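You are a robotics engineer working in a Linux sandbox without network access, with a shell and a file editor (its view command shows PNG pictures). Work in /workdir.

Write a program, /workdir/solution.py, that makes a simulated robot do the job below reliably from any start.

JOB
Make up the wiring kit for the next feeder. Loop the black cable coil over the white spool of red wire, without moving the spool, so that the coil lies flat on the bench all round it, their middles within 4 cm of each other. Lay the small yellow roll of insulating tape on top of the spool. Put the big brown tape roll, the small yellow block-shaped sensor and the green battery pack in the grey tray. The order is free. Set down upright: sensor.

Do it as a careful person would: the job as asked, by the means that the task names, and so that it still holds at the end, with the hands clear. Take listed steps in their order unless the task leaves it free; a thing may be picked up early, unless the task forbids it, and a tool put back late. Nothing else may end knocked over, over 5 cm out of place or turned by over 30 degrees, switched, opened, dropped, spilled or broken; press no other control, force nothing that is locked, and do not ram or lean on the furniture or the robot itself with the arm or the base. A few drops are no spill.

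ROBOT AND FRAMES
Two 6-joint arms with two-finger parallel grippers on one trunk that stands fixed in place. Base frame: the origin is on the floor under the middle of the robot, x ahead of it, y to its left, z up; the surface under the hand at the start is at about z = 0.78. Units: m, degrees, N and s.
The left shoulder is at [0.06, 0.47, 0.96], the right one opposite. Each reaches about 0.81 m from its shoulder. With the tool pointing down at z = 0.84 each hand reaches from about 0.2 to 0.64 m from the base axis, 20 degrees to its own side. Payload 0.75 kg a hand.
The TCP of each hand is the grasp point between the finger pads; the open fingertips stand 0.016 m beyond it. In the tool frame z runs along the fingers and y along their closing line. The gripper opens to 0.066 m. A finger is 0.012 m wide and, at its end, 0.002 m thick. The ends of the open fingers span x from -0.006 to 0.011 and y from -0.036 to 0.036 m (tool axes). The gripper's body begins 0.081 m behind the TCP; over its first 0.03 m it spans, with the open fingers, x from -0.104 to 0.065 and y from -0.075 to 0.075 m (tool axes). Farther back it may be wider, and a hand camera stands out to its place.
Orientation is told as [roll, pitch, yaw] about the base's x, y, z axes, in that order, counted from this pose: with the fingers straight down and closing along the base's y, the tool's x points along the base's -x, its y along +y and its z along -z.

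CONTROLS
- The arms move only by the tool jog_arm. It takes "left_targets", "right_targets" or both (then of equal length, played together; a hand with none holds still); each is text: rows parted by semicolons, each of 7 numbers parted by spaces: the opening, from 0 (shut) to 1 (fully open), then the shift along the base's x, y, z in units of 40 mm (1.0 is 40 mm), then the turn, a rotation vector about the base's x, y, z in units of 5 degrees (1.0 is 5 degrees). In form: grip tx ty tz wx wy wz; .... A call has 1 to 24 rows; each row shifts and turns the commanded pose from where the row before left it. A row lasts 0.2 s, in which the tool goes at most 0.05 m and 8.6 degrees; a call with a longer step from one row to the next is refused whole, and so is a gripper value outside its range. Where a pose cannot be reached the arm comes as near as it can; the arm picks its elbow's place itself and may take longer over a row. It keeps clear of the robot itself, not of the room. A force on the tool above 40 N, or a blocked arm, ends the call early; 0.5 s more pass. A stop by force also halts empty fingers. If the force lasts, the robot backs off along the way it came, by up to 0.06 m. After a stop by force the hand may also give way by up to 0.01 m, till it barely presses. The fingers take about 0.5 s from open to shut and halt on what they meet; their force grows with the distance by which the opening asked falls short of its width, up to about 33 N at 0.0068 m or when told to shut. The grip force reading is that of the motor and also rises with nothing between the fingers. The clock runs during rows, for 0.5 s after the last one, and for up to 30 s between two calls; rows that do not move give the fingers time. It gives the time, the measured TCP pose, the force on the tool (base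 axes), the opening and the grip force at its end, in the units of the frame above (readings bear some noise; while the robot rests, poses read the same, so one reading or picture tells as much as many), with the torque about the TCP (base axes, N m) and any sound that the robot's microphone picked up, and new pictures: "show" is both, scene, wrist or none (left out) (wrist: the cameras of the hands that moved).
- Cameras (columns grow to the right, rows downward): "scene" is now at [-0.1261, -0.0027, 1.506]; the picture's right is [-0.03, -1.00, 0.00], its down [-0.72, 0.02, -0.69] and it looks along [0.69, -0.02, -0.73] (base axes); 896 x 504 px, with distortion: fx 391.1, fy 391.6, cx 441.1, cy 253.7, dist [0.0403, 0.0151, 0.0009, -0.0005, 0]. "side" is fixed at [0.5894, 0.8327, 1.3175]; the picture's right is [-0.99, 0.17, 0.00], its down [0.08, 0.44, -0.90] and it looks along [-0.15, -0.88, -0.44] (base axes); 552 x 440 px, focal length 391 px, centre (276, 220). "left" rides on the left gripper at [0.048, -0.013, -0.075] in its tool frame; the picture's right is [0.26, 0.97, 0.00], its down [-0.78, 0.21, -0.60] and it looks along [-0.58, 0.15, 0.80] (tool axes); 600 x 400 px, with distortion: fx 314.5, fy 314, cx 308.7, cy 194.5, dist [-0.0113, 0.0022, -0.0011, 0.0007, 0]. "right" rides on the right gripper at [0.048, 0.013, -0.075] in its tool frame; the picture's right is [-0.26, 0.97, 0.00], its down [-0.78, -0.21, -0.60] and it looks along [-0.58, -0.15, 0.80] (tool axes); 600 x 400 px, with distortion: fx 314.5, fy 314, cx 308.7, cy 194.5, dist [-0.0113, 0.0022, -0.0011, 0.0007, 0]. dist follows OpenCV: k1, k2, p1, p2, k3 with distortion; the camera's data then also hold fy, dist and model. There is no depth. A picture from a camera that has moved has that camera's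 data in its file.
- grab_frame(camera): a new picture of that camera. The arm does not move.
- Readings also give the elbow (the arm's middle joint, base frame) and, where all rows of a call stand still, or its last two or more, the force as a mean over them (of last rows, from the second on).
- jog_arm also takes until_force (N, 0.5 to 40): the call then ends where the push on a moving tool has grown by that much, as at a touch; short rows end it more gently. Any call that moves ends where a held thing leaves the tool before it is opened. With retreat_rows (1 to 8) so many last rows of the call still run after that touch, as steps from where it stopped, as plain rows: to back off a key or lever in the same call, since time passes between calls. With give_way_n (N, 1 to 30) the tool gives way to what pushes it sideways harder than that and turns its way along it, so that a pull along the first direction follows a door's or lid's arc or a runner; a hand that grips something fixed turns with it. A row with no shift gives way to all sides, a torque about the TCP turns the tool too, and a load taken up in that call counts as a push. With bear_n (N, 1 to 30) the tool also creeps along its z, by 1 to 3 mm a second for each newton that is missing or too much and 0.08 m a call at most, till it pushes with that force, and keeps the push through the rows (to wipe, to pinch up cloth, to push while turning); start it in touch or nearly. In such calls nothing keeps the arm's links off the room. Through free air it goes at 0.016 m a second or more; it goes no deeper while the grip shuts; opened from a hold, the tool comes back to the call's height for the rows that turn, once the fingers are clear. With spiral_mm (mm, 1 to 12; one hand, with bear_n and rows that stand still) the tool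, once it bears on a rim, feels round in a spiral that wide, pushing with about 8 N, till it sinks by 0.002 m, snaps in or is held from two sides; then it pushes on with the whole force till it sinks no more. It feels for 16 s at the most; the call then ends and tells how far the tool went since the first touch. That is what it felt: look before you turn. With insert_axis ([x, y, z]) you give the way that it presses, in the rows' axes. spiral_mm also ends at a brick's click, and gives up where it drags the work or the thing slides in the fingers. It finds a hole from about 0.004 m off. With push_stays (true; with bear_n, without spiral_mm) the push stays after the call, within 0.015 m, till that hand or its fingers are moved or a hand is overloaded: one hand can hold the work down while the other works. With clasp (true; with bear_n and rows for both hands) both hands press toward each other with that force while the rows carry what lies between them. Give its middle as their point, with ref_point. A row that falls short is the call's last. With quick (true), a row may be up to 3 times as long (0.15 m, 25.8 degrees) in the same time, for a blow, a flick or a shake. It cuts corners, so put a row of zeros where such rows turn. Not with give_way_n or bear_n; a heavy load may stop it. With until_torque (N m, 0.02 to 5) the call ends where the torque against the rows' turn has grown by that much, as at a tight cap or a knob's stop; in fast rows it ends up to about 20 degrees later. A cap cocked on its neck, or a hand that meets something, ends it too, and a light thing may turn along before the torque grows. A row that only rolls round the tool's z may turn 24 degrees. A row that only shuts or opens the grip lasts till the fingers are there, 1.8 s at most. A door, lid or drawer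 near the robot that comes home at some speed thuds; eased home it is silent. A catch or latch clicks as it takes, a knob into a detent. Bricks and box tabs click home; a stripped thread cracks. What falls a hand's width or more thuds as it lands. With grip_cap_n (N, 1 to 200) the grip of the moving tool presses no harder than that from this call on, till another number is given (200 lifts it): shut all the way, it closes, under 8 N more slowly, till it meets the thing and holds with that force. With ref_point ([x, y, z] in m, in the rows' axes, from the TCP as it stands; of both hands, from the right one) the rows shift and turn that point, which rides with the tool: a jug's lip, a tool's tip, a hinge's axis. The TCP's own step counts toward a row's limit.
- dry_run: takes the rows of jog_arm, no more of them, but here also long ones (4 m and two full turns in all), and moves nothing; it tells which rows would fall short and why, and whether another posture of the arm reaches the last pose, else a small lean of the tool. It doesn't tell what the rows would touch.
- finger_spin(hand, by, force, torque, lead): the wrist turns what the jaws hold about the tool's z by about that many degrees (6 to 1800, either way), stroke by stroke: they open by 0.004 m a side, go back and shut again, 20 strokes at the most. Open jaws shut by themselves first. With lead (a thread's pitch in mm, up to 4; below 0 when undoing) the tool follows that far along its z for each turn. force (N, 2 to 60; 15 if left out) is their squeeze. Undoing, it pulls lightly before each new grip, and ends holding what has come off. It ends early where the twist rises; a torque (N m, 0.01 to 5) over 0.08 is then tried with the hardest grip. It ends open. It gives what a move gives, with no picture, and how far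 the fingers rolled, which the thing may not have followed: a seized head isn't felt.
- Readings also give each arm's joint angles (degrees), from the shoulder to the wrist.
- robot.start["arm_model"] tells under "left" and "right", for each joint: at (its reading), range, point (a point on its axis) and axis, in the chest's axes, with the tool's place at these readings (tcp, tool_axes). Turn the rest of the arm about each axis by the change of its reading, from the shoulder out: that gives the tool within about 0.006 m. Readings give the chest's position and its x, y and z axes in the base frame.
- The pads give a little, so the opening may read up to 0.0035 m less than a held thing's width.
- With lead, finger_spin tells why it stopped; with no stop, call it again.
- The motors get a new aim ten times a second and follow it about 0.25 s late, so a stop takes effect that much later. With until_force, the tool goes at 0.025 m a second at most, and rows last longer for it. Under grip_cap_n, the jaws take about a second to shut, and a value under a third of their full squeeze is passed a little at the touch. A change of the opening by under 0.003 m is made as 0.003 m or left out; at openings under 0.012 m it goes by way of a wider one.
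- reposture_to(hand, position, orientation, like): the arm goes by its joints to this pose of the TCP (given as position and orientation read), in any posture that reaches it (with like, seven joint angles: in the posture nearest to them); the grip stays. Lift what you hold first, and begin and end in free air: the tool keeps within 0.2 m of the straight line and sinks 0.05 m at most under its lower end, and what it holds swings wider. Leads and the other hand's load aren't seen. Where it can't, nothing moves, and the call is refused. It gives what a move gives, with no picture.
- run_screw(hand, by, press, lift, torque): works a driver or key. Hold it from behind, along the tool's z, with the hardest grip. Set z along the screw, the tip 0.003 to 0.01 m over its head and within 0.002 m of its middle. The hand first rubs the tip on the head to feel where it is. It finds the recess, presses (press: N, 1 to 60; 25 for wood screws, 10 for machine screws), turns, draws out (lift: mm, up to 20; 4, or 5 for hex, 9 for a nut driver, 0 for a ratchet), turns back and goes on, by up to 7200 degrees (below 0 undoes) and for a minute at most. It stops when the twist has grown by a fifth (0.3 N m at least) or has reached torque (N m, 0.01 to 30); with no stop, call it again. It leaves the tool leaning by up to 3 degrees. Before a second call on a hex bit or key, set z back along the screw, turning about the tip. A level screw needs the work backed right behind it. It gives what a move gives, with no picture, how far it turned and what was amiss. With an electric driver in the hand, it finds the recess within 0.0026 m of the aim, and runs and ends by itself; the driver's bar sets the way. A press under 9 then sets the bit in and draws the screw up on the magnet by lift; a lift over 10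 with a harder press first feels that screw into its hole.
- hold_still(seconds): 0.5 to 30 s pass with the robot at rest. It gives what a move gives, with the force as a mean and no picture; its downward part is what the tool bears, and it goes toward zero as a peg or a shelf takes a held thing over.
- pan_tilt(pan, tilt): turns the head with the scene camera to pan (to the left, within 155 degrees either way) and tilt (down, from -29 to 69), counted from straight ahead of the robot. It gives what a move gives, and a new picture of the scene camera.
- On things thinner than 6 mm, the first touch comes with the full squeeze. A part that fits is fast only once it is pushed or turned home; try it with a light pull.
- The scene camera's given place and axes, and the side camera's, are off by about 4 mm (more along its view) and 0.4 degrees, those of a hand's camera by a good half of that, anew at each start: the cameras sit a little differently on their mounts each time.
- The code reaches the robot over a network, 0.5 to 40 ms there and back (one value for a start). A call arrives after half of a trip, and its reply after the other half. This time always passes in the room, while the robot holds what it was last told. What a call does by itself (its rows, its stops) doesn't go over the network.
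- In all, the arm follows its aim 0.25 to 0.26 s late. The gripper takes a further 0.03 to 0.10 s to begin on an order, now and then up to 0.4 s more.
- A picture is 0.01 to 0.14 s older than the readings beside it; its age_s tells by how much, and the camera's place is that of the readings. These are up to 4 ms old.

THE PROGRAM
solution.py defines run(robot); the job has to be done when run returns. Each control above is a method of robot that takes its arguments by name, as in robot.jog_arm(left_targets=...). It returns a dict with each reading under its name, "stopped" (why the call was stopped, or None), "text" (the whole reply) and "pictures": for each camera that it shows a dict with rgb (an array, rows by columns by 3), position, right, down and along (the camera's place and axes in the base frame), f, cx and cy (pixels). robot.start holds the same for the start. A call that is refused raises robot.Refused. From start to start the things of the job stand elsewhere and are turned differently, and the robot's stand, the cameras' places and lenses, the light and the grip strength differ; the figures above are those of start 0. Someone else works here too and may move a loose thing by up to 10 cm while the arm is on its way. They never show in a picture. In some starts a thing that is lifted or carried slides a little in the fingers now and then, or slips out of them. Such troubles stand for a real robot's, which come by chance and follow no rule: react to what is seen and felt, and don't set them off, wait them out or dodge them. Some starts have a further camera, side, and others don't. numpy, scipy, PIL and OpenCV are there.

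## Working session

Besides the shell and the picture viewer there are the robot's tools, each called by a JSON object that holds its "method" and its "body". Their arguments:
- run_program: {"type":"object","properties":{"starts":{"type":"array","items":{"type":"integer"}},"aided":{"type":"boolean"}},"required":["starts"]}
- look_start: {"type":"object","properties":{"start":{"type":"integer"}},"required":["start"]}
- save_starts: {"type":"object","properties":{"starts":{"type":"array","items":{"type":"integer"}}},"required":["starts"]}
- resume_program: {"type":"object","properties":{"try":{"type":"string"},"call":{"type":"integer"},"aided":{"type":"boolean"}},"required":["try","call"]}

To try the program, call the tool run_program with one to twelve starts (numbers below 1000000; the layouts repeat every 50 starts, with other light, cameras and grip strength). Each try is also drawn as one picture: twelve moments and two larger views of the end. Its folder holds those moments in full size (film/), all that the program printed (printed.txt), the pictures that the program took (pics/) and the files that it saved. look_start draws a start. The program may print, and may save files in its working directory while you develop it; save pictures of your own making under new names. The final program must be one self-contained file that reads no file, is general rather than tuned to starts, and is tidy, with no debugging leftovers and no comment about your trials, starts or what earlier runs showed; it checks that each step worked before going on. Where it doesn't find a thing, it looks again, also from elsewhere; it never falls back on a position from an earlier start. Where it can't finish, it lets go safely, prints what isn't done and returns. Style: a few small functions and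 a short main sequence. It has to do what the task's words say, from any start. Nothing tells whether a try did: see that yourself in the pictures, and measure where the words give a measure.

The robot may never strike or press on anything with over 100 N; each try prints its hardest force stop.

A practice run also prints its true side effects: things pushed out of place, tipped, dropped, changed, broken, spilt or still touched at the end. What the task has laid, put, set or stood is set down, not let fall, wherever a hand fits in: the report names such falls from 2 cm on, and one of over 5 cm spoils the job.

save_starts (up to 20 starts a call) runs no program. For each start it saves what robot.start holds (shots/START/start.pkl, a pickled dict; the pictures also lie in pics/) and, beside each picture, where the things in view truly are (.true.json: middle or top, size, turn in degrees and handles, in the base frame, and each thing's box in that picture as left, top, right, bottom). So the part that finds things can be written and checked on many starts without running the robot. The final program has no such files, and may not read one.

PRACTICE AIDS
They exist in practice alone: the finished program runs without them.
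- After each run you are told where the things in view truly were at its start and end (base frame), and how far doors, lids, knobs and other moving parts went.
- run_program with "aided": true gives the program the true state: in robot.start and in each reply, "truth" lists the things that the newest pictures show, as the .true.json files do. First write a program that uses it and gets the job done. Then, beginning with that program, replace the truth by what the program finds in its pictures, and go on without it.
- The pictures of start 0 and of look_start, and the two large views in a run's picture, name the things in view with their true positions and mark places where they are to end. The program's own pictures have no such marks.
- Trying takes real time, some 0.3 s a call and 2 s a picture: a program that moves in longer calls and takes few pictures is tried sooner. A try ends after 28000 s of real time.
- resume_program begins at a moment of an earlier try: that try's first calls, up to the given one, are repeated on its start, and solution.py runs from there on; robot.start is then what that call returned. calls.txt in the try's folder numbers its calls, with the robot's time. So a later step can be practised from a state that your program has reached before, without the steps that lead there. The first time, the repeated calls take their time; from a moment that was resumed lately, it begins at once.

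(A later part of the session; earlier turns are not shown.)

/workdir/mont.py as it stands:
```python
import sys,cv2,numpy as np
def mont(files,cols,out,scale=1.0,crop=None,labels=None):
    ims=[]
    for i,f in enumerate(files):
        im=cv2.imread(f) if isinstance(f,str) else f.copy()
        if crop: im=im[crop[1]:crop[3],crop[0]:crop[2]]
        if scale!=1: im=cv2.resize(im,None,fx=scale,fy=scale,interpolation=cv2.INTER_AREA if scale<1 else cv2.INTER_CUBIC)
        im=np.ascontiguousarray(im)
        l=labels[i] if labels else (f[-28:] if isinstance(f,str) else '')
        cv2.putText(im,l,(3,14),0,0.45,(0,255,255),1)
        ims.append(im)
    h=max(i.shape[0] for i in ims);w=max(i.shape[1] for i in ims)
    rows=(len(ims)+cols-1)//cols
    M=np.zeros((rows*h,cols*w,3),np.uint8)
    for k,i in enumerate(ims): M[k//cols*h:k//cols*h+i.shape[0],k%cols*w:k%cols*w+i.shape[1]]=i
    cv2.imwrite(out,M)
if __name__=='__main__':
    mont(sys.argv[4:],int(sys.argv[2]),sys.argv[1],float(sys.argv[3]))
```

View /workdir/v/a.png

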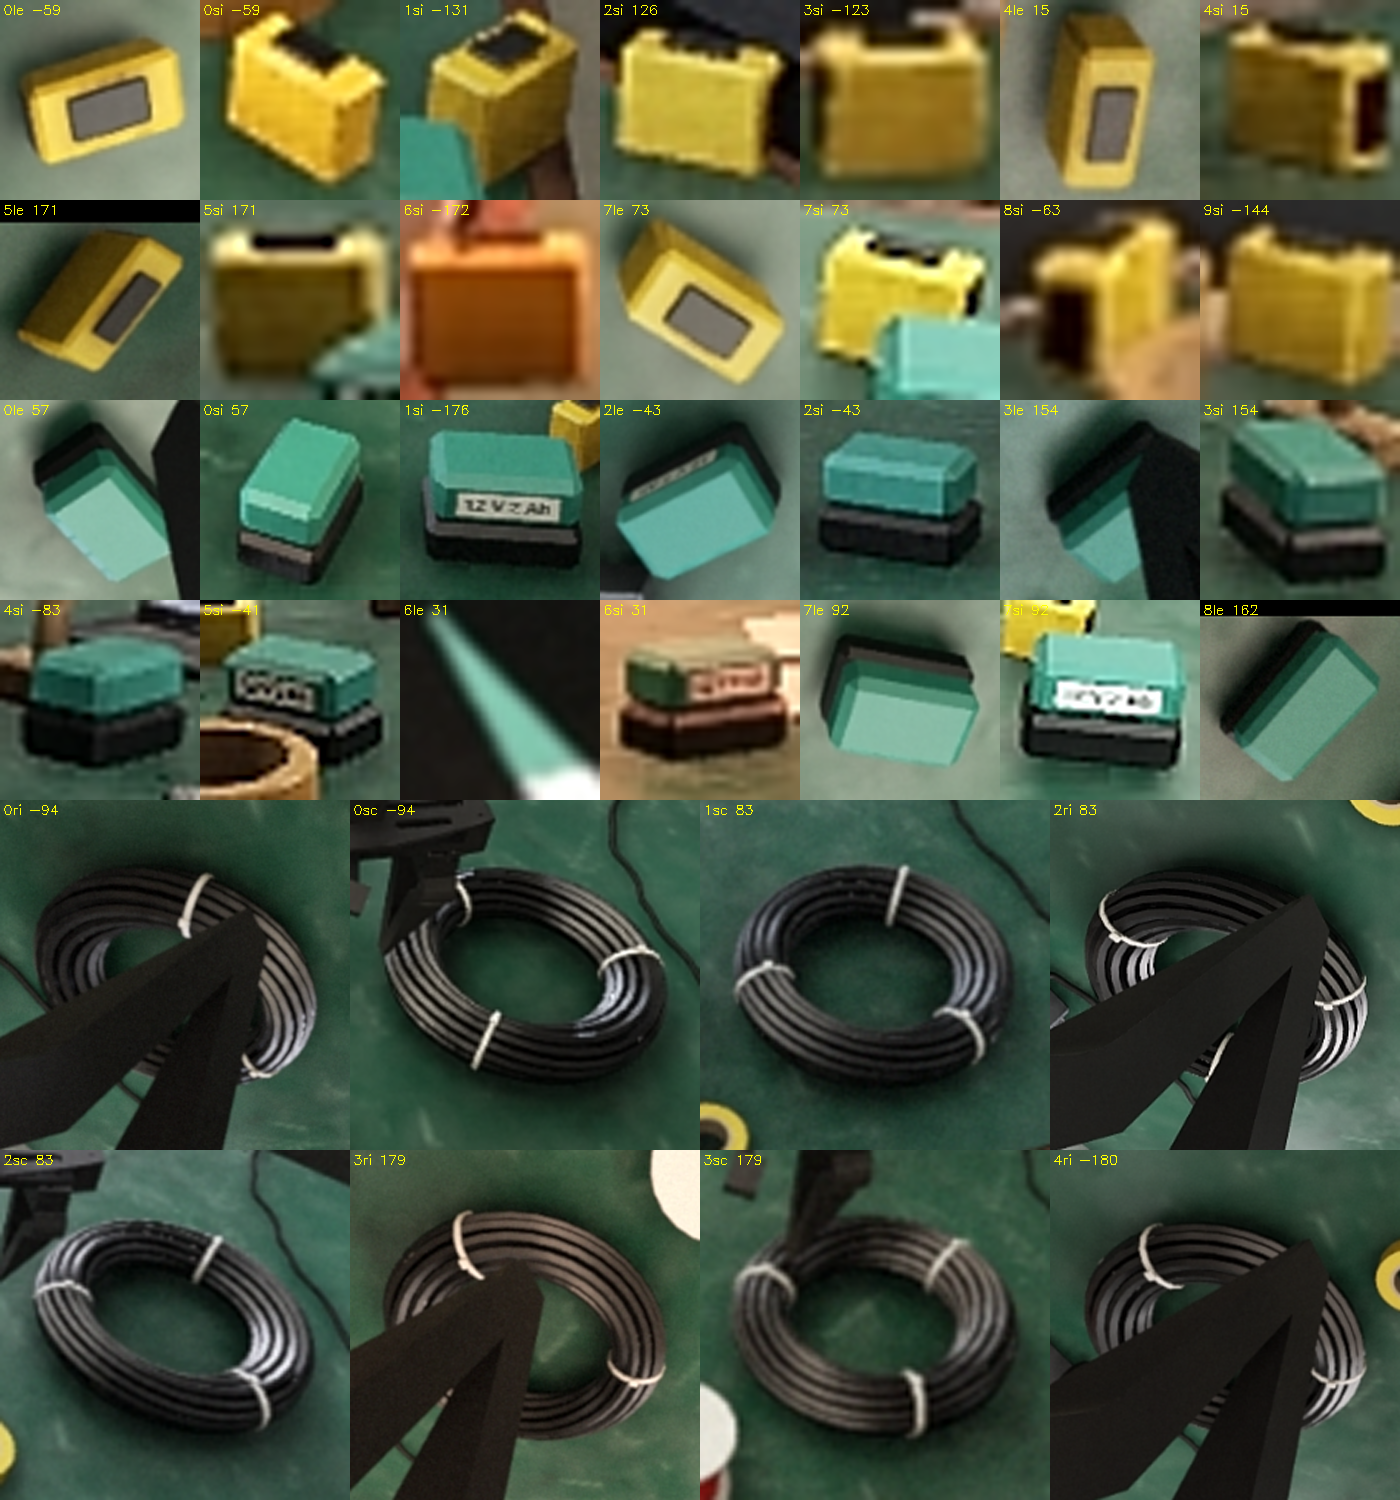

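```bash
cd /workdir; cat > truth.py <<'E'
import json,glob,pickle,numpy as np
NAMES={'coil':'tied cable coil','spool':'wire spool','tape':'insulating tape','roll':'tape roll','sensor':'new photo sensor','battery':'driver battery','tray':'parts tray','stamp':'rubber stamp'}
def things(s):
    out={}
    for f in glob.glob(f'shots/{s}/pics/*.true.json'):
        for a in json.load(open(f))['things']:
            if 'centre' in a: out[a['name']]=a
    return out
def start(s): return pickle.load(open(f'shots/{s}/start.pkl','rb'))
E
python3 - <<'E'
from truth import *
L=np.array([.06,.47]);R=np.array([.06,-.47])
for s in range(40):
    t=things(s); g=lambda n:np.array(t[NAMES[n]]['centre'][:2])
    d=lambda n,S:np.linalg.norm(g(n)-S)
    v=g('tray')-L; rel=(t['parts tray']['yaw']-np.degrees(np.arctan2(v[1],v[0]))+90)%180-90
    print(s,f"tray L {d('tray',L):.3f} R {d('tray',R):.3f} rel {rel:4.0f}| spool R {d('spool',R):.3f} L {d('spool',L):.3f}| tape R {d('tape',R):.2f} coil {d('coil',R):.2f} roll L {d('roll',L):.2f} R {d('roll',R):.2f} sens {d('sensor',L):.2f} batt {d('battery',L):.2f}| spool-tape {np.linalg.norm(g('spool')-g('tape')):.3f} spool-tray {np.linalg.norm(g('spool')-g('tray')):.3f} spool-roll {np.linalg.norm(g('spool')-g('roll')):.3f}")
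E
python3 mont.py v/a.png 5 0.6 shots/{0..39}/pics/000_left.png
```

```text
0 tray L 0.668 R 0.739 rel   64| spool R 0.564 L 0.769| tape R 0.41 coil 0.43 roll L 0.44 R 0.63 sens 0.36 batt 0.46| spool-tape 0.203 spool-tray 0.207 spool-roll 0.332
1 tray L 0.593 R 0.732 rel  -51| spool R 0.454 L 0.744| tape R 0.35 coil 0.35 roll L 0.49 R 0.65 sens 0.27 batt 0.25| spool-tape 0.126 spool-tray 0.303 spool-roll 0.284
2 tray L 0.677 R 0.866 rel  -45| spool R 0.536 L 0.719| tape R 0.42 coil 0.44 roll L 0.44 R 0.66 sens 0.24 batt 0.50| spool-tape 0.127 spool-tray 0.336 spool-roll 0.285
3 tray L 0.753 R 0.697 rel   60| spool R 0.446 L 0.702| tape R 0.27 coil 0.44 roll L 0.45 R 0.63 sens 0.29 batt 0.44| spool-tape 0.179 spool-tray 0.260 spool-roll 0.269
4 tray L 0.629 R 0.820 rel  -76| spool R 0.674 L 0.765| tape R 0.49 coil 0.42 roll L 0.42 R 0.74 sens 0.38 batt 0.46| spool-tape 0.184 spool-tray 0.217 spool-roll 0.349
5 tray L 0.625 R 0.686 rel   27| spool R 0.535 L 0.733| tape R 0.27 coil 0.40 roll L 0.45 R 0.57 sens 0.26 batt 0.37| spool-tape 0.261 spool-tray 0.181 spool-roll 0.298
6 tray L 0.639 R 0.847 rel   66| spool R 0.538 L 0.688| tape R 0.51 coil 0.42 roll L 0.44 R 0.72 sens 0.26 batt 0.49| spool-tape 0.145 spool-tray 0.314 spool-roll 0.281
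7 tray L 0.665 R 0.820 rel   -8| spool R 0.640 L 0.737| tape R 0.39 coil 0.51 roll L 0.52 R 0.54 sens 0.37 batt 0.44| spool-tape 0.272 spool-tray 0.205 spool-roll 0.275
8 tray L 0.616 R 0.799 rel   32| spool R 0.573 L 0.794| tape R 0.46 coil 0.31 roll L 0.45 R 0.69 sens 0.34 batt 0.33| spool-tape 0.306 spool-tray 0.301 spool-roll 0.351
9 tray L 0.682 R 0.839 rel  -62| spool R 0.515 L 0.618| tape R 0.46 coil 0.30 roll L 0.35 R 0.72 sens 0.26 batt 0.38| spool-tape 0.145 spool-tray 0.333 spool-roll 0.280
10 tray L 0.683 R 0.714 rel   89| spool R 0.507 L 0.806| tape R 0.39 coil 0.34 roll L 0.52 R 0.62 sens 0.37 batt 0.30| spool-tape 0.130 spool-tray 0.246 spool-roll 0.288
11 tray L 0.665 R 0.672 rel   52| spool R 0.487 L 0.810| tape R 0.38 coil 0.34 roll L 0.46 R 0.59 sens 0.34 batt 0.35| spool-tape 0.122 spool-tray 0.235 spool-roll 0.347
12 tray L 0.707 R 0.737 rel   30| spool R 0.501 L 0.755| tape R 0.40 coil 0.40 roll L 0.45 R 0.66 sens 0.29 batt 0.43| spool-tape 0.195 spool-tray 0.243 spool-roll 0.314
13 tray L 0.619 R 0.806 rel  -52| spool R 0.520 L 0.756| tape R 0.47 coil 0.44 roll L 0.56 R 0.62 sens 0.36 batt 0.38| spool-tape 0.197 spool-tray 0.321 spool-roll 0.206Traceback (most recent call last):
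  File "<stdin>", line 6, in <module>
  File "<stdin>", line 4, in <lambda>
KeyError: 'parts tray'
```

View /workdir/v/a.png

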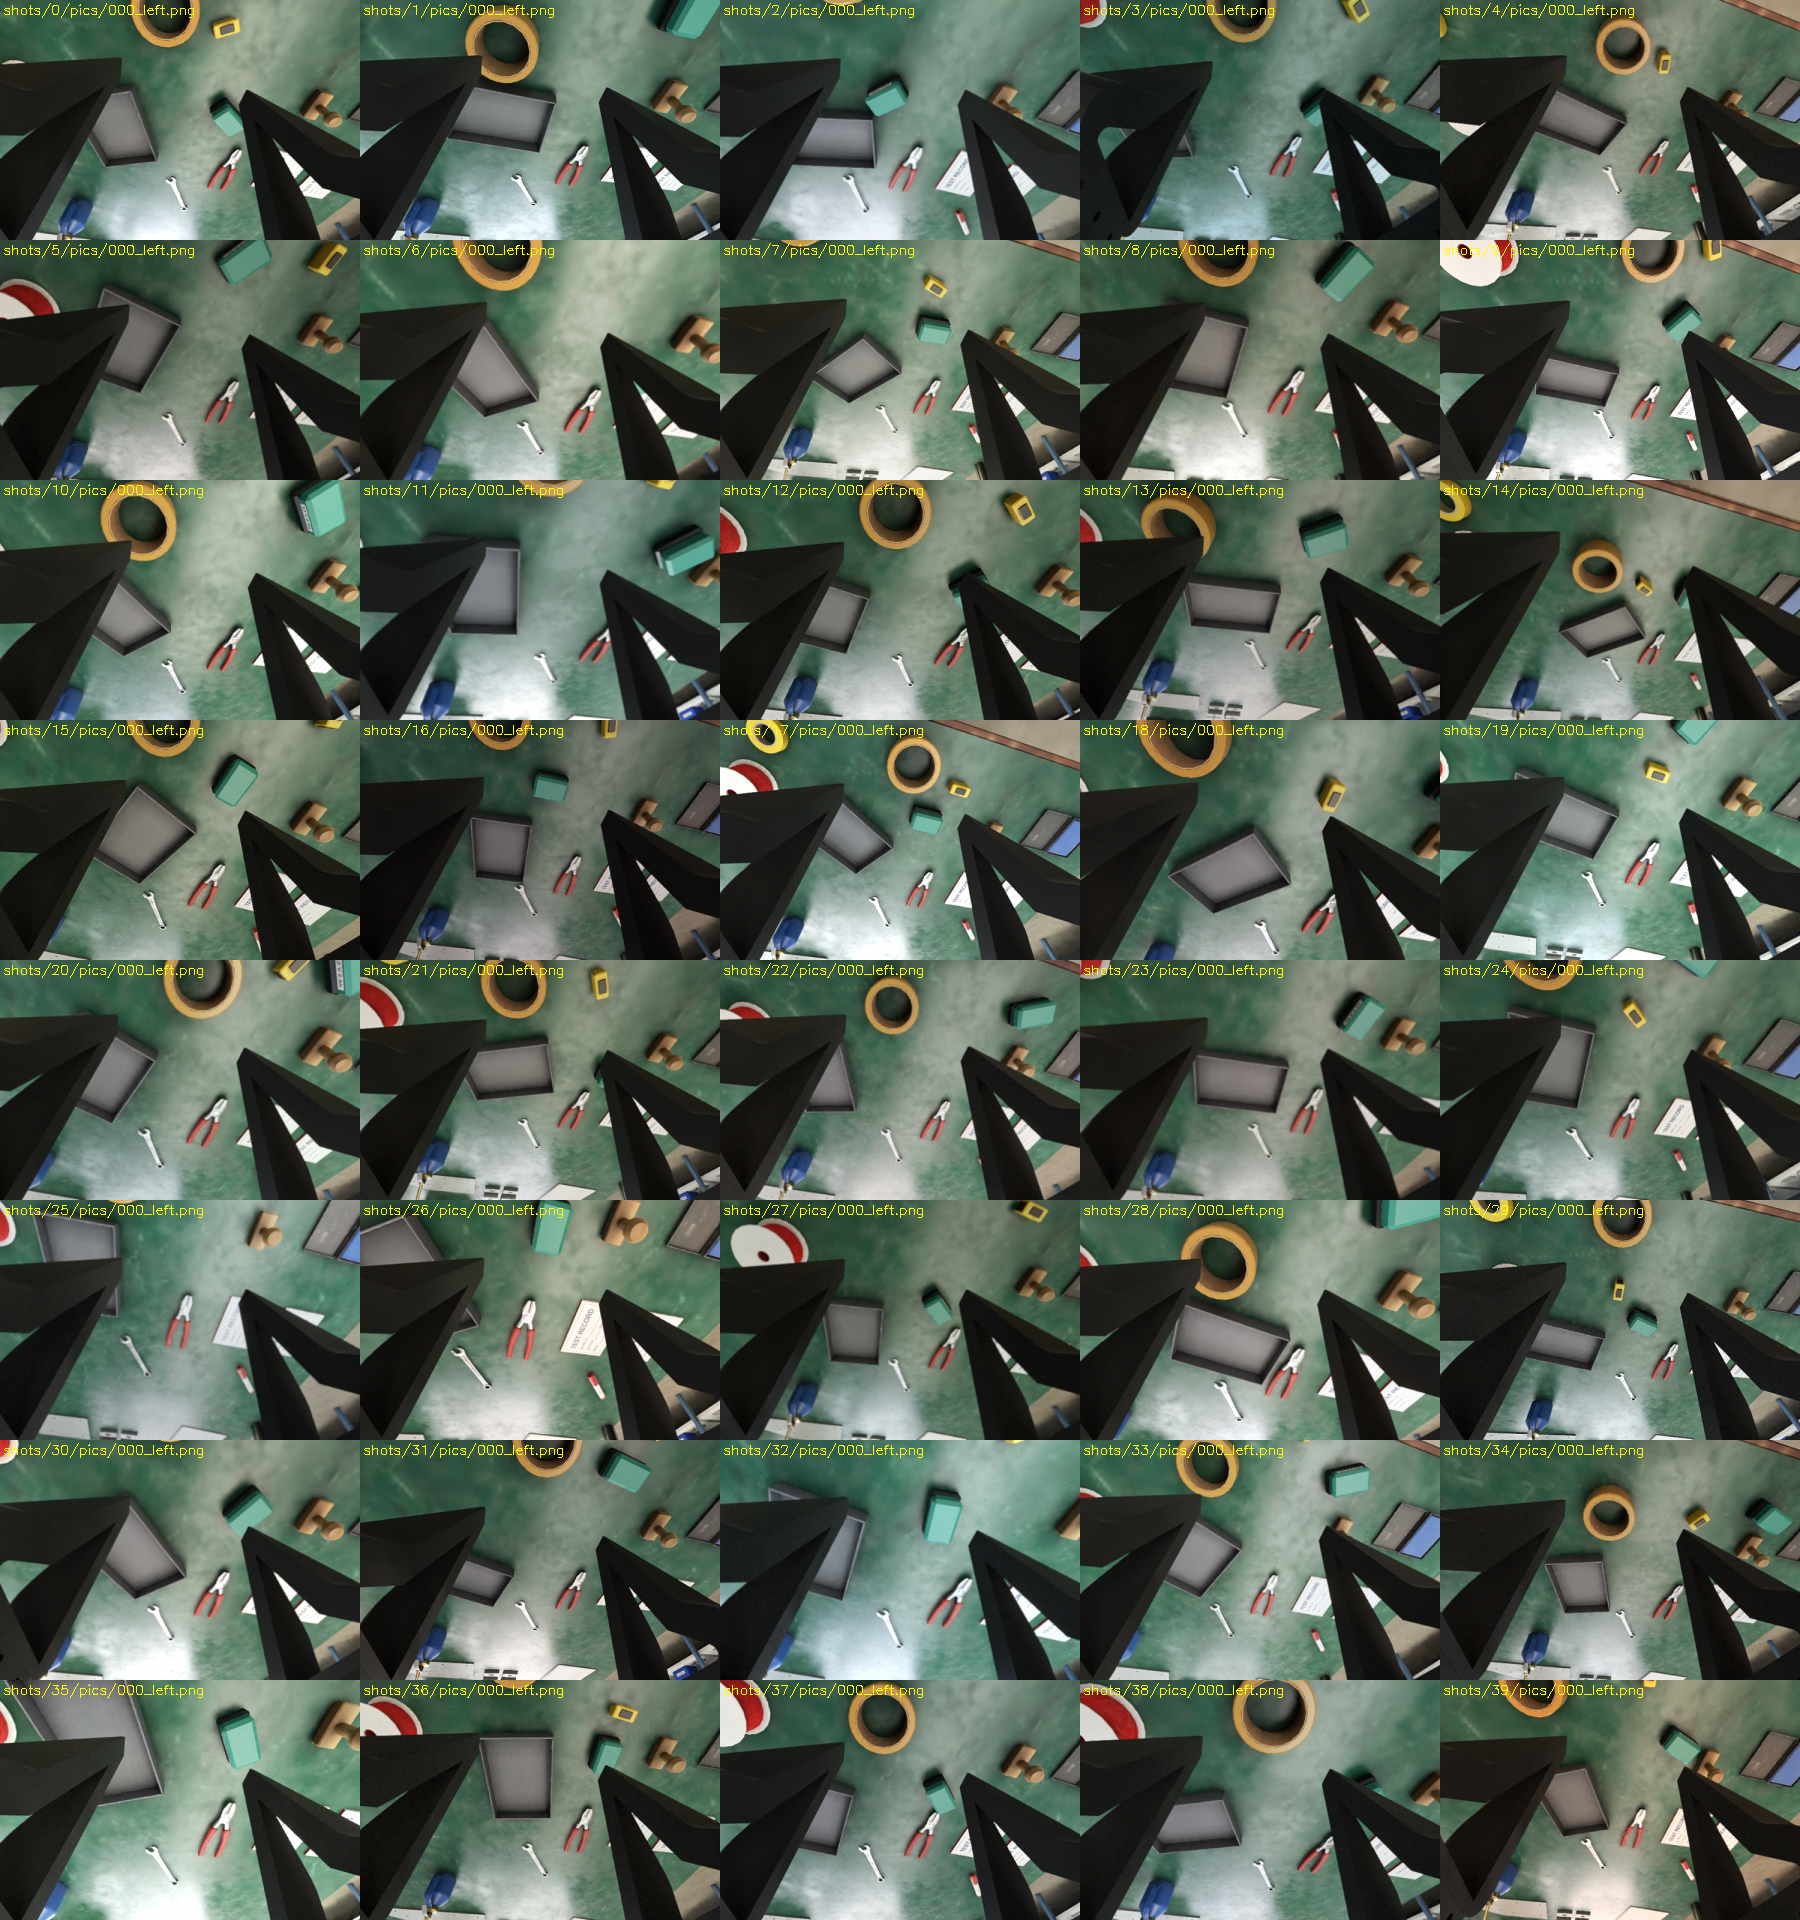

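```bash
cd /workdir; python3 - <<'E'
from truth import *
from scipy.spatial.transform import Rotation as Ro
L=np.array([.06,.47]);R=np.array([.06,-.47])
for s in range(15,40):
    t=things(s); g=lambda n:np.array(t[NAMES[n]]['centre'][:2])
    d=lambda n,S:np.linalg.norm(g(n)-S)
    v=g('tray')-L; rel=(t['parts tray']['yaw']-np.degrees(np.arctan2(v[1],v[0]))+90)%180-90
    print(s,f"tray L {d('tray',L):.3f} R {d('tray',R):.3f} rel {rel:4.0f}| spool R {d('spool',R):.3f} L {d('spool',L):.3f}| tape R {d('tape',R):.2f} coil {d('coil',R):.2f} roll L {d('roll',L):.2f} R {d('roll',R):.2f} sens {d('sensor',L):.2f} batt {d('battery',L):.2f}| sp-tape {np.linalg.norm(g('spool')-g('tape')):.3f} sp-tray {np.linalg.norm(g('spool')-g('tray')):.3f} sp-roll {np.linalg.norm(g('spool')-g('roll')):.3f}")
for s in range(12):
    d=start(s); 
    T=Ro.from_euler('xyz',d['left_orientation'],degrees=True).as_matrix()@np.diag([-1,1,-1])
    p=d['pictures']['left']
    print(s,d['left_position'],d['right_position'],np.round(T.T@(p['position']-d['left_position']),4),np.round(T.T@p['along'],3),np.round(T.T@p['right'],3),p['f'],p['cx'],p['cy'],np.round(d['pictures']['scene']['position'],3),d['pictures']['scene']['f'],d['chest position'])
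E
```

```text
15 tray L 0.608 R 0.872 rel    3| spool R 0.560 L 0.696| tape R 0.49 coil 0.48 roll L 0.42 R 0.74 sens 0.24 batt 0.39| sp-tape 0.139 sp-tray 0.329 sp-roll 0.307
16 tray L 0.621 R 0.810 rel   36| spool R 0.615 L 0.735| tape R 0.28 coil 0.42 roll L 0.42 R 0.63 sens 0.26 batt 0.41| sp-tape 0.337 sp-tray 0.235 sp-roll 0.325
17 tray L 0.610 R 0.751 rel  -87| spool R 0.550 L 0.707| tape R 0.51 coil 0.43 roll L 0.38 R 0.74 sens 0.34 batt 0.43| sp-tape 0.120 sp-tray 0.220 sp-roll 0.347
18 tray L 0.618 R 0.774 rel  -11| spool R 0.485 L 0.761| tape R 0.41 coil 0.33 roll L 0.51 R 0.57 sens 0.38 batt 0.26| sp-tape 0.130 sp-tray 0.320 sp-roll 0.252
19 tray L 0.605 R 0.784 rel  -66| spool R 0.564 L 0.759| tape R 0.42 coil 0.38 roll L 0.40 R 0.65 sens 0.39 batt 0.30| sp-tape 0.265 sp-tray 0.273 sp-roll 0.356
20 tray L 0.619 R 0.814 rel   15| spool R 0.537 L 0.617| tape R 0.52 coil 0.48 roll L 0.37 R 0.80 sens 0.27 batt 0.23| sp-tape 0.148 sp-tray 0.279 sp-roll 0.321
21 tray L 0.583 R 0.783 rel  -34| spool R 0.532 L 0.712| tape R 0.49 coil 0.33 roll L 0.45 R 0.67 sens 0.33 batt 0.44| sp-tape 0.131 sp-tray 0.277 sp-roll 0.274
22 tray L 0.687 R 0.712 rel   58| spool R 0.535 L 0.746| tape R 0.45 coil 0.46 roll L 0.44 R 0.69 sens 0.30 batt 0.24| sp-tape 0.185 sp-tray 0.187 sp-roll 0.320
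23 tray L 0.584 R 0.856 rel  -61| spool R 0.495 L 0.632| tape R 0.45 coil 0.40 roll L 0.41 R 0.62 sens 0.30 batt 0.33| sp-tape 0.117 sp-tray 0.361 sp-roll 0.220
24 tray L 0.571 R 0.838 rel   28| spool R 0.581 L 0.643| tape R 0.56 coil 0.53 roll L 0.42 R 0.72 sens 0.38 batt 0.26| sp-tape 0.116 sp-tray 0.265 sp-roll 0.239
25 tray L 0.551 R 0.850 rel   30| spool R 0.672 L 0.610| tape R 0.44 coil 0.39 roll L 0.35 R 0.82 sens 0.28 batt 0.22| sp-tape 0.247 sp-tray 0.190 sp-roll 0.285
26 tray L 0.584 R 0.847 rel   59| spool R 0.683 L 0.685| tape R 0.47 coil 0.47 roll L 0.38 R 0.71 sens 0.22 batt 0.37| sp-tape 0.306 sp-tray 0.203 sp-roll 0.303
27 tray L 0.646 R 0.881 rel   33| spool R 0.634 L 0.591| tape R 0.49 coil 0.39 roll L 0.39 R 0.63 sens 0.22 batt 0.46| sp-tape 0.144 sp-tray 0.250 sp-roll 0.232
28 tray L 0.620 R 0.826 rel  -66| spool R 0.578 L 0.750| tape R 0.43 coil 0.35 roll L 0.51 R 0.70 sens 0.38 batt 0.27| sp-tape 0.268 sp-tray 0.291 sp-roll 0.259
29 tray L 0.711 R 0.812 rel  -67| spool R 0.619 L 0.664| tape R 0.51 coil 0.39 roll L 0.38 R 0.70 sens 0.48 batt 0.52| sp-tape 0.165 sp-tray 0.196 sp-roll 0.286
30 tray L 0.599 R 0.793 rel   77| spool R 0.513 L 0.650| tape R 0.35 coil 0.47 roll L 0.39 R 0.68 sens 0.29 batt 0.39| sp-tape 0.166 sp-tray 0.281 sp-roll 0.270
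31 tray L 0.707 R 0.784 rel  -71| spool R 0.460 L 0.738| tape R 0.34 coil 0.35 roll L 0.37 R 0.70 sens 0.23 batt 0.29| sp-tape 0.161 sp-tray 0.325 sp-roll 0.379
32 tray L 0.666 R 0.747 rel   33| spool R 0.478 L 0.655| tape R 0.40 coil 0.40 roll L 0.42 R 0.64 sens 0.31 batt 0.45| sp-tape 0.120 sp-tray 0.273 sp-roll 0.243
33 tray L 0.629 R 0.758 rel   15| spool R 0.560 L 0.750| tape R 0.31 coil 0.41 roll L 0.46 R 0.64 sens 0.29 batt 0.26| sp-tape 0.273 sp-tray 0.234 sp-roll 0.288
34 tray L 0.688 R 0.787 rel   51| spool R 0.583 L 0.752| tape R 0.25 coil 0.42 roll L 0.49 R 0.67 sens 0.35 batt 0.26| sp-tape 0.329 sp-tray 0.221 sp-roll 0.269
35 tray L 0.554 R 0.727 rel   61| spool R 0.593 L 0.678| tape R 0.48 coil 0.37 roll L 0.42 R 0.64 sens 0.23 batt 0.41| sp-tape 0.167 sp-tray 0.176 sp-roll 0.265
36 tray L 0.512 R 0.827 rel   39| spool R 0.581 L 0.620| tape R 0.47 coil 0.42 roll L 0.35 R 0.70 sens 0.29 batt 0.37| sp-tape 0.130 sp-tray 0.260 sp-roll 0.268
37 tray L 0.705 R 0.811 rel   29| spool R 0.573 L 0.644| tape R 0.41 coil 0.43 roll L 0.44 R 0.74 sens 0.31 batt 0.47| sp-tape 0.176 sp-tray 0.244 sp-roll 0.236
38 tray L 0.710 R 0.748 rel  -27| spool R 0.531 L 0.675| tape R 0.39 coil 0.46 roll L 0.44 R 0.67 sens 0.33 batt 0.40| sp-tape 0.143 sp-tray 0.220 sp-roll 0.242
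39 tray L 0.646 R 0.856 rel   53| spool R 0.631 L 0.786| tape R 0.43 coil 0.35 roll L 0.49 R 0.64 sens 0.32 batt 0.37| sp-tape 0.237 sp-tray 0.289 sp-roll 0.298
0 [0.3231, 0.1458, 1.058] [0.3228, -0.1447, 1.0181] [ 0.0479 -0.013  -0.0766] [-0.577  0.154  0.802] [ 0.255  0.967 -0.002] 314.5 308.7 194.5 [-0.126 -0.003  1.506] 391.1 [-0.0, -0.0, 0.9599]
1 [0.3219, 0.1484, 1.0166] [0.3355, -0.112, 1.0204] [ 0.0477 -0.0121 -0.0772] [-0.576  0.151  0.803] [0.255 0.967 0.001] 314.5 308.7 194.5 [-0.144 -0.021  1.488] 387.0 [-0.0002, -0.0002, 0.9601]
2 [0.3907, 0.2409, 1.0359] [0.3346, -0.1162, 1.0353] [ 0.0474 -0.013  -0.0775] [-0.577  0.152  0.802] [0.257 0.967 0.001] 314.5 308.7 194.5 [-0.123  0.005  1.512] 338.6 [0.0001, -0.0002, 0.9601]
3 [0.3257, 0.1383, 1.0558] [0.3118, -0.1682, 1.0758] [ 0.0467 -0.0123 -0.0759] [-0.578  0.152  0.802] [0.255 0.967 0.001] 314.5 308.7 194.5 [-0.136 -0.014  1.494] 297.2 [-0.0001, 0.0001, 0.9601]
4 [0.317, 0.1593, 1.0929] [0.2825, -0.0639, 1.0498] [ 0.0474 -0.0127 -0.0766] [-0.576  0.154  0.803] [ 0.257  0.966 -0.002] 314.5 308.7 194.5 [-0.136  0.005  1.493] 335.5 [0.0002, -0.0, 0.9598]
5 [0.337, 0.11, 1.0388] [0.317, -0.159, 1.1016] [ 0.048  -0.0123 -0.0772] [-0.578  0.152  0.802] [ 0.253  0.967 -0.001] 314.5 308.7 194.5 [-0.138  0.004  1.491] 333.5 [-0.0, -0.0001, 0.9602]
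6 [0.3982, 0.2364, 0.9957] [0.3473, -0.0688, 0.9936] [ 0.0483 -0.0126 -0.0772] [-0.576  0.152  0.803] [ 0.256  0.967 -0.   ] 314.5 308.7 194.5 [-0.125  0.013  1.509] 304.1 [-0.0, 0.0001, 0.96]
7 [0.3087, 0.1739, 1.0874] [0.336, -0.1115, 0.9945] [ 0.048  -0.0122 -0.0772] [-0.577  0.154  0.802] [ 0.256  0.967 -0.001] 314.5 308.7 194.5 [-0.144 -0.023  1.488] 352.8 [-0.0, -0.0001, 0.9599]
8 [0.3672, 0.2005, 1.028] [0.2751, -0.0909, 1.0551] [ 0.0475 -0.0122 -0.0765] [-0.575  0.154  0.804] [ 0.256  0.967 -0.002] 314.5 308.7 194.5 [-0.127 -0.01   1.506] 369.1 [0.0001, -0.0002, 0.9602]
9 [0.3157, 0.1613, 1.0848] [0.337, -0.108, 1.0415] [ 0.0471 -0.0127 -0.0773] [-0.577  0.153  0.803] [0.257 0.967 0.   ] 314.5 308.7 194.5 [-0.131 -0.018  1.502] 410.3 [-0.0, 0.0, 0.9602]
10 [0.3396, 0.1007, 1.0144] [0.3693, -0.1968, 1.033] [ 0.0476 -0.0121 -0.0768] [-0.576  0.152  0.803] [0.256 0.967 0.   ] 314.5 308.7 194.5 [-0.132 -0.007  1.498] 416.5 [-0.0001, -0.0001, 0.96]
11 [0.3472, 0.068, 0.9937] [0.2965, -0.1939, 1.116] [ 0.0474 -0.012  -0.0769] [-0.576  0.151  0.804] [0.255 0.967 0.002] 314.5 308.7 194.5 [-0.14  -0.009  1.489] 364.4 [0.0001, 0.0, 0.96]
```

```bash
cd /workdir; cat > solution.py <<'E'
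import numpy as np, pickle, time
from scipy.spatial.transform import Rotation as Ro
DOWN=np.diag([-1.,1,-1])
def pose(r,h): return np.array(r[h+'_position']),Ro.from_euler('xyz',r[h+'_orientation'],degrees=True).as_matrix()@DOWN
def tool(head,tilt,lean=0): return Ro.from_euler('ZYX',[head,-tilt,lean],degrees=True).as_matrix()@DOWN
def run(robot):
    log=[]; st={'r':robot.start}
    cmd={h:pose(robot.start,h) for h in ('left','right')}
    def rec(tag,r):
        st['r']=r; log.append((tag,r,dict(cmd)))
    def move(h,p,R,g=1,show='none',tag='',hold=2,**kw):
        p=np.array(p,float); p0,R0=cmd[h]
        w=Ro.from_matrix(R@R0.T).as_rotvec(degrees=True); d=p-p0
        n=int(max(1,np.ceil(np.linalg.norm(d)/.04),np.ceil(np.linalg.norm(w)/7)))
        row=' '.join(f'{v:.4f}' for v in [g,*(d/n/.04),*(w/n/5)])
        rows=[row]*n+[f'{g} 0 0 0 0 0 0']*hold
        r=robot.jog_arm(**{h+'_targets':';'.join(rows)},show=show,**kw)
        cmd[h]=(p,R); rec(tag,r)
        q,Q=pose(r,h)
        print(tag,h,'t',r['time'],'err',np.round((q-p)*1000,1),np.round(Ro.from_matrix(Q@R.T).as_rotvec(degrees=True),1),'F',r[h+'_contact_force'],'q',r[h+'_joint angles'],r['stopped'],r[h+'_gripper_width'])
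        return r
    r=move('left',*cmd['left'],tag='still'); print(r['text'])
    r=move('left',*cmd['left'],tag='still')
    r=move('left',*cmd['left'],tag='still')
    move('right',[.3,-.5,1.1],tool(0,0),tag='park')
    for g in (1,.75,.5,.25,0):
        move('left',[.42,.50,.92],tool(0,0),g=g,show='both',tag=f'g{g}',hold=4)
    move('left',[.5,.52,1.05],tool(90,0),g=.75,show='none',tag='sideview')
    r=robot.grab_frame(camera='side'); rec('side',r); print(r['text'], r.keys())
    move('left',[.55,.55,1.12],tool(0,0),g=.75,show='none',tag='sideview')
    r=robot.grab_frame(camera='side'); rec('side',r)
    move('left',[.3,.5,1.1],tool(0,0),tag='park')
    r=robot.pan_tilt(pan=0,tilt=50); rec('pt',r); print(r['text'])
    move('left',[.25,.1,1.1],tool(-20,30),g=.75,tag='front')
    move('left',[.25,.05,1.2],tool(-20,70),g=.75,tag='front',show='scene')
    move('left',[.25,.1,1.1],tool(-20,30),g=1,tag='front')
    for z in (.98,.90,.87):
        move('left',[.56,.08,z],tool(-38,35),tag='tray',show='both')
    move('left',[.6,.03,.87],tool(-38,40),tag='tray',show='both')
    move('left',[.6,.03,.95],tool(-38,40),tag='tray')
    print(robot.dry_run(left_targets='1 5 0 0 0 0 0'))
    for hd,tl in ((-38,35),(0,0),(-90,0),(40,35)):
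        move('left',[.31,.21,.90],tool(hd,tl),tag='sens',show='both')
    move('left',[.47,.28,.90],tool(57,30),tag='batt',show='both')
    pickle.dump(log,open('log.pkl','wb'))
E
```

```text
(no output)
```

{"method": "run_program", "body": {"starts": [0], "aided": true}}

```text
start 0: the program ran to its end; ended at 58 s after 29 calls; force stops 0; side effects: none; picture: runs/003_start0/film.png
truly, at the start (base frame, m): tied cable coil middle [0.472, -0.365, 0.805], turned -94.0 degrees; assembly bench near end top [0.6, -0.2, 0.78], turned 180.0 degrees; insulating tape middle [0.318, -0.147, 0.789], turned -68.0 degrees; wire spool middle [0.521, -0.145, 0.812], turned 180.0 degrees; tape roll middle [0.311, 0.112, 0.804], turned 5.0 degrees; parts tray top [0.582, 0.053, 0.784], turned 25.0 degrees; new photo sensor middle [0.311, 0.21, 0.797], turned -59.0 degrees; driver battery middle [0.473, 0.279, 0.804], turned 57.0 degrees; parts tray middle [0.582, 0.053, 0.795], turned 25.0 degrees; rubber stamp middle [0.4, 0.45, 0.819], turned 180.0 degrees
truly, at the end (base frame, m): tied cable coil middle [0.472, -0.365, 0.805], turned -94.0 degrees; assembly bench near end top [0.6, -0.2, 0.78], turned 180.0 degrees; insulating tape middle [0.318, -0.147, 0.789], turned -68.0 degrees; wire spool middle [0.521, -0.145, 0.812], turned 180.0 degrees; tape roll middle [0.311, 0.112, 0.804], turned 5.0 degrees; parts tray top [0.582, 0.053, 0.784], turned 25.0 degrees; new photo sensor middle [0.311, 0.21, 0.797], turned -59.0 degrees; driver battery middle [0.473, 0.279, 0.804], turned 57.0 degrees; rubber stamp middle [0.4, 0.45, 0.819], turned 180.0 degrees; pliers middle [0.649, 0.357, 0.788], turned 180.0 degrees; parts tray middle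 [0.582, 0.053, 0.795], turned 25.0 degrees; test record pad middle [0.62, 0.5, 0.783], turned 180.0 degrees; test feeder plug middle [0.4, -0.6, 0.828], turned 180.0 degrees; spanner middle [0.8, 0.25, 0.784], turned -150.0 degrees; ink pad middle [0.36, 0.62, 0.788], turned 180.0 degrees; test record pad middle [0.62, 0.64, 0.783], turned 180.0 degrees
truly, parts that move: test feeder outfeed shaft turns from 0 (shut) to 360 (open) degrees: 0 at the start, 0 to 0 on the way, 0 at the end; test feeder gate slides from 0 (shut) to 8 (open) mm: 3.7 at the start, 3.7 to 3.7 on the way, 3.7 at the end; test feeder gate knob turns from 0 (shut) to 180 (open) degrees: 90 at the start, 90 to 90 on the way, 90 at the end; test feeder outfeed shaft turns from 0 (shut) to 360 (open) degrees: 0 at the start, 0 to 0 on the way, 0 at the end; test feeder outfeed shaft turns from 0 (shut) to 360 (open) degrees: 0 at the start, 0 to 0 on the way, 0 at the end; test feeder outfeed shaft turns from 0 (shut) to 360 (open) degrees: 0 at the start, 0 to 0 on the way, 0 at the end; test feeder outfeed shaft turns from 0 (shut) to 360 (open) degrees: 0 at the start, 0 to 0 on the way, 0 at the end
': [0.311, 0.112, 0.804], 'size': [0.1, 0.1, 0.048], 'yaw': 5.0, 'tilt': 0, 'foot_top_z': [0.78, 0.828]}, {'name': 'parts tray', 'top': [0.582, 0.053, 0.784], 'size': [0.188, 0.128], 'yaw': 25.0}, {'name': 'new photo sensor', 'centre': [0.311, 0.21, 0.797], 'size': [0.04, 0.02, 0.035], 'yaw': -59.0, 'tilt': 0, 'foot_top_z': [0.78, 0.815]}, {'name': 'driver battery', 'centre': [0.473, 0.279, 0.804], 'size': [0.07, 0.045, 0.048], 'yaw': 57.0, 'tilt': 0, 'foot_top_z': [0.78, 0.828]}, {'name': 'parts tray', 'centre': [0.582, 0.053, 0.795], 'size': [0.2, 0.14, 0.03], 'yaw': 25.0, 'tilt': 0, 'foot_top_z':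 [0.78, 0.81]}, {'name': 'test feeder plug', 'centre': [0.4, -0.6, 0.828], 'size': [0.036, 0.04, 0.043], 'yaw': 180.0, 'tilt': 0, 'foot_top_z': [0.806, 0.849]}, {'name': 'spanner', 'centre': [0.8, 0.25, 0.784], 'size': [0.174, 0.03, 0.009], 'yaw': -150.0, 'tilt': 1, 'foot_top_z': [0.778, 0.789], 'handles': [[0.799, 0.25, 0.784]]}, {'name': 'pliers', 'centre': [0.649, 0.357, 0.788], 'size': [0.173, 0.04, 0.016], 'yaw': 180.0, 'tilt': 1, 'foot_top_z': [0.778, 0.797], 'handles': [[0.69, 0.35, 0.787]]}, {'name': 'oil can', 'centre': [0.98, -0.05, 0.873], 'size': [0.186, 0.078, 0.186], 'yaw': 180.0, 'tilt': 0, 'foot_top_z': [0.78, 0.966], 'handles': [[0.889, -0.05, 0.84]]}, {'name': 'test feeder outfeed shaft', 'centre': [0.454, -0.827, 0.896], 'moves': 'turns', 'axis': [0.0, -1.0, 0.0], 'pivot': [0.454, -0.82, 0.896], 'now': 0.0, 'shut_open': [0.0, 360.0]}, {'name': 'test feeder outfeed shaft', 'centre': [0.489, -0.827, 0.913], 'moves': 'turns', 'axis': [0.0, -1.0, 0.0], 'pivot': [0.489, -0.82, 0.913], 'now': 0.0, 'shut_open': [0.0, 360.0]}, {'name': 'test feeder gate', 'centre': [0.574, -0.827, 1.171], 'moves': 'slides', 'axis': [-0.45, 0.0, 0.89], 'now': 0.0037, 'shut_open': [0.0, 0.008]}], 'pictures': {}}
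sens left t 45.4 err [-5.  -4.7 -8.4] [-2.9  3.   5.5] F [10.5, -10.0, -2.1] q [51.2, -5.0, 0.0, 138.8, -29.9, 14.3, 46.9] None 0.0659
sens left t 47.9 err [-9.7  0.9 -3.6] [-0.2 -0.4  6.3] F [-9.8, 10.4, -2.5] q [47.3, 6.9, 0.0, 114.1, -0.2, 58.6, 53.6] None 0.0659
sens left t 51.5 err [-10.2   0.   -4.3] [-0.1  1.4  7. ] F [-9.2, 8.4, -3.0] q [46.7, 7.7, 0.0, 113.2, 1.3, 60.1, -37.0] None 0.0659
sens left t 56.3 err [-8.2  1.2 -3. ] [-2.6 -3.4  5. ] F [-3.3, 12.4, 0.6] q [65.6, 13.0, 0.0, 113.9, -37.6, 68.4, 130.9] None 0.0659
batt left t 58.2 err [-9.1 -2.1 -5.2] [-1.2 -3.5  5.4] F [-13.8, 10.6, -0.2] q [38.9, 24.4, 0.0, 94.0, -33.4, 68.5, 116.6] None 0.0659
```

```bash
cd /workdir/runs/003_start0; ls . pics | head -80 | tr '\n' ' '; echo; cut -c1-260 printed.txt | grep -v "^left_\|^right_\|^chest\|^head\|^time"; cut -c1-200 calls.txt | head -8
```

```text
.: calls.txt film film.png log.pkl pics printed.txt solution.py  pics: 000_left.json 000_left.png 000_right.json 000_right.png 000_scene.json 000_scene.png 000_side.json 000_side.png 006_left.json 006_left.png 006_scene.json 006_scene.png 007_left.json 007_left.png 007_scene.json 007_scene.png 008_left.json 008_left.png 008_scene.json 008_scene.png 009_left.json 009_left.png 009_scene.json 009_scene.png 010_left.json 010_left.png 010_scene.json 010_scene.png 012_side.json 012_side.png 015_side.json 015_side.png 017_scene.json 017_scene.png 019_scene.json 019_scene.png 021_left.json 021_left.png 021_scene.json 021_scene.png 022_left.json 022_left.png 022_scene.json 022_scene.png 023_left.json 023_left.png 023_scene.json 023_scene.png 024_left.json 024_left.png 024_scene.json 024_scene.png 027_left.json 027_left.png 027_scene.json 027_scene.png 028_left.json 028_left.png 028_scene.json 028_scene.png 029_left.json 029_left.png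 029_scene.json 029_scene.png 030_left.json 030_left.png 030_scene.json 030_scene.png 031_left.json 031_left.png 
still left t 1.2 err [ 0.   0.  -0.1] [0. 0. 0.] F [2.7, -3.6, 3.1] q [51.0, 12.0, 0.0, 74.8, 0.0, 93.9, 50.8] None 0.0659
left joints allow a turn about the tool's z of: [220.0, -120.0]
still left t 2.3 err [ 0.   0.  -0.2] [0. 0. 0.] F [3.3, -3.7, 3.0] q [51.0, 12.0, 0.0, 74.8, 0.0, 93.9, 50.8] None 0.0659
still left t 3.4 err [ 0.   0.  -0.3] [0. 0. 0.] F [2.5, -4.2, 4.2] q [51.0, 12.0, 0.0, 74.9, 0.0, 93.9, 50.8] None 0.0659
park right t 6.4 err [5.3 0.7 1.4] [ 1.1  1.1 -0.1] F [2.5, 1.9, -5.7] q [-7.5, -19.9, 0.0, 102.5, 1.0, 98.6, -7.3] None 0.0659
g1 left t 9.7 err [-4.6  0.4  4.8] [-0.7 -0.2 -0.2] F [-3.4, -1.1, 3.7] q [-5.3, 5.0, 0.0, 110.5, 0.8, 64.4, -5.9] None 0.0659
g0.75 left t 11.4 err [-4.6  0.5  4.7] [-0.7 -0.2 -0.2] F [-4.4, -2.3, 3.0] q [-5.3, 5.0, 0.0, 110.5, 0.8, 64.4, -5.9] None 0.05
g0.5 left t 13.4 err [-4.6  0.6  4.5] [-0.7 -0.2 -0.2] F [-3.4, -1.4, 3.0] q [-5.3, 5.0, 0.0, 110.5, 0.8, 64.4, -5.9] None 0.033
g0.25 left t 15.2 err [-4.5  0.7  4.4] [-0.7 -0.2 -0.2] F [-4.0, -0.2, 2.8] q [-5.4, 5.1, 0.0, 110.5, 0.8, 64.3, -5.9] None 0.0169
g0 left t 16.9 err [-4.5  0.9  4.2] [-0.7 -0.2 -0.2] F [-4.0, -0.5, 2.2] q [-5.4, 5.1, 0.0, 110.5, 0.8, 64.3, -5.9] None 0.0
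sideview left t 20.5 err [ 0.1 -0.6  0.6] [ 0.6 -0.3 -0.3] F [-18.0, -3.2, -9.0] q [-6.1, 16.5, 0.0, 69.7, -0.5, 93.4, 83.5] None 0.0498
taken dict_keys(['stopped', 'text', 'taken', 'truth', 'pictures'])
sideview left t 23.6 err [-5.8 -4.2 -5.5] [-0.6 -0.   7.3] F [-16.5, -3.4, -8.4] q [-9.2, 39.6, 0.0, 17.9, 0.8, 122.6, -1.5] None 0.0498
park left t 26.2 err [-2.2 -1.8 -5.4] [-0.8  0.1  6.8] F [10.6, 0.3, 5.7] q [-7.4, -22.2, 0.0, 105.7, 0.8, 96.7, -0.6] None 0.0659
front left t 30.4 err [-7.  -1.1 -5.4] [-3.2  1.2  5.5] F [-3.6, 13.9, -7.1] q [75.1, -2.2, 0.0, 91.1, -24.9, 74.2, 64.6] None 0.0498
front left t 32.5 err [-4.  -1.5 -7.6] [-5.9  2.   1.9] F [0.3, 9.3, -3.8] q [88.4, -0.6, 0.0, 90.6, -68.6, 69.4, 88.8] None 0.0498
front left t 34.7 err [-6.4 -6.3 -9.3] [-3.3  1.1  5.4] F [2.3, -11.2, 3.9] q [75.2, -1.3, 0.0, 90.8, -25.2, 73.6, 65.1] None 0.0659
tray left t 37.4 err [-11.   -4.  -12.3] [-3.4  3.2  5. ] F [-19.2, 13.9, -4.5] q [38.7, 34.1, 0.0, 64.0, 0.8, 47.2, 6.7] None 0.0659
tray left t 38.8 err [-8.7 -1.7 -5.9] [-3.8  2.9  4.9] F [3.0, -3.4, 5.9] q [38.3, 38.0, 0.0, 72.0, 1.5, 35.0, 5.7] None 0.0659
tray left t 39.9 err [-7.9 -1.7 -5.3] [-3.8  2.8  5. ] F [3.9, -2.6, 5.7] q [38.3, 40.4, 0.0, 73.5, 1.5, 31.0, 5.8] None 0.0659
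tray left t 41.3 err [-10.2  -2.  -14.1] [-3.8  3.5  4.9] F [-19.8, 18.9, 1.3] q [39.9, 52.7, 0.0, 53.6, -0.7, 34.1, 9.1] None 0.0659
tray left t 42.6 err [-13.1  -2.  -39.5] [-2.   5.3  4.9] F [-2.4, 3.6, -8.2] q [40.1, 50.4, 0.0, 46.3, -0.8, 46.2, 9.1] None 0.0659
{'stopped': None, 'text': 'left hand would fall short: row 1 (row 1: the arm is stretched; short by 0.164 m and 0.0 degrees; no clear posture reaches the last pose from here)', 'left hand would fall short': 'row 1 (row 1: the arm is stretched; short by 0.164 m
sens left t 45.4 err [-5.  -4.7 -8.4] [-2.9  3.   5.5] F [10.5, -10.0, -2.1] q [51.2, -5.0, 0.0, 138.8, -29.9, 14.3, 46.9] None 0.0659
sens left t 47.9 err [-9.7  0.9 -3.6] [-0.2 -0.4  6.3] F [-9.8, 10.4, -2.5] q [47.3, 6.9, 0.0, 114.1, -0.2, 58.6, 53.6] None 0.0659
sens left t 51.5 err [-10.2   0.   -4.3] [-0.1  1.4  7. ] F [-9.2, 8.4, -3.0] q [46.7, 7.7, 0.0, 113.2, 1.3, 60.1, -37.0] None 0.0659
sens left t 56.3 err [-8.2  1.2 -3. ] [-2.6 -3.4  5. ] F [-3.3, 12.4, 0.6] q [65.6, 13.0, 0.0, 113.9, -37.6, 68.4, 130.9] None 0.0659
batt left t 58.2 err [-9.1 -2.1 -5.2] [-1.2 -3.5  5.4] F [-13.8, 10.6, -0.2] q [38.9, 24.4, 0.0, 94.0, -33.4, 68.5, 116.6] None 0.0659
1 1.2 s jog_arm
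2 2.3 s jog_arm
3 3.4 s jog_arm
4 6.4 s jog_arm
5 9.7 s jog_arm
6 11.4 s jog_arm
7 13.4 s jog_arm
8 15.2 s jog_arm
```

```bash
cd /workdir; R=runs/003_start0/pics; grep -n "^left_\|^right_\|^chest\|^head\|^time\|^left" runs/003_start0/printed.txt | head -30 | cut -c1-200; python3 mont.py v/a.png 3 1 $R/{006,008,010,022,023,027,028,029,030,031}_left.png $R/{012,015}_side.png
```

```text
2:time: 1.2
3:left_position: [0.3231, 0.1458, 1.0579]
4:left_orientation: [0.6, 0.4, -0.1]
5:left_contact_force: [2.7, -3.6, 3.1]
6:left_mean force: [3.1, -3.4, 3.41]
7:left_torque: [0.25, 0.32, 0.0]
8:left_gripper_width: 0.0659
9:left_grasp_force: 0.1
10:left_joint angles: [51.0, 12.0, 0.0, 74.8, 0.0, 93.9, 50.8]
11:left_elbow: [0.1361, 0.376, 1.2411]
12:right_position: [0.3226, -0.1444, 1.018]
13:right_orientation: [-0.4, 0.5, 0.1]
14:right_contact_force: [-0.2, 1.5, 0.5]
15:right_mean force: [0.53, 1.23, 0.42]
16:right_torque: [0.0, -0.18, -0.02]
17:right_gripper_width: 0.0659
18:right_grasp_force: 0.0
19:right_joint angles: [51.0, 12.1, 0.0, 82.2, 0.2, 86.3, 50.9]
20:right_elbow: [0.1361, -0.376, 1.2409]
21:left joints allow a turn about the tool's z of: [220.0, -120.0]
22:chest position: [-0.0, -0.0, 0.9599]
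23:chest axes: [[1.0, 0.0, 0.0], [0.0, 1.0, 0.0], [0.0, 0.0, 1.0]]
24:head pan, tilt: [-1.9, 46.5]
37:time: 27.2
38:left_position: [0.2976, 0.4982, 1.0944]
39:left_orientation: [-0.8, 0.2, 6.8]
40:left_contact_force: [10.3, 0.6, 5.7]
41:left_torque: [0.15, -0.34, -0.02]
42:left_gripper_width: 0.0659
43:left_grasp_force: 0.0
```

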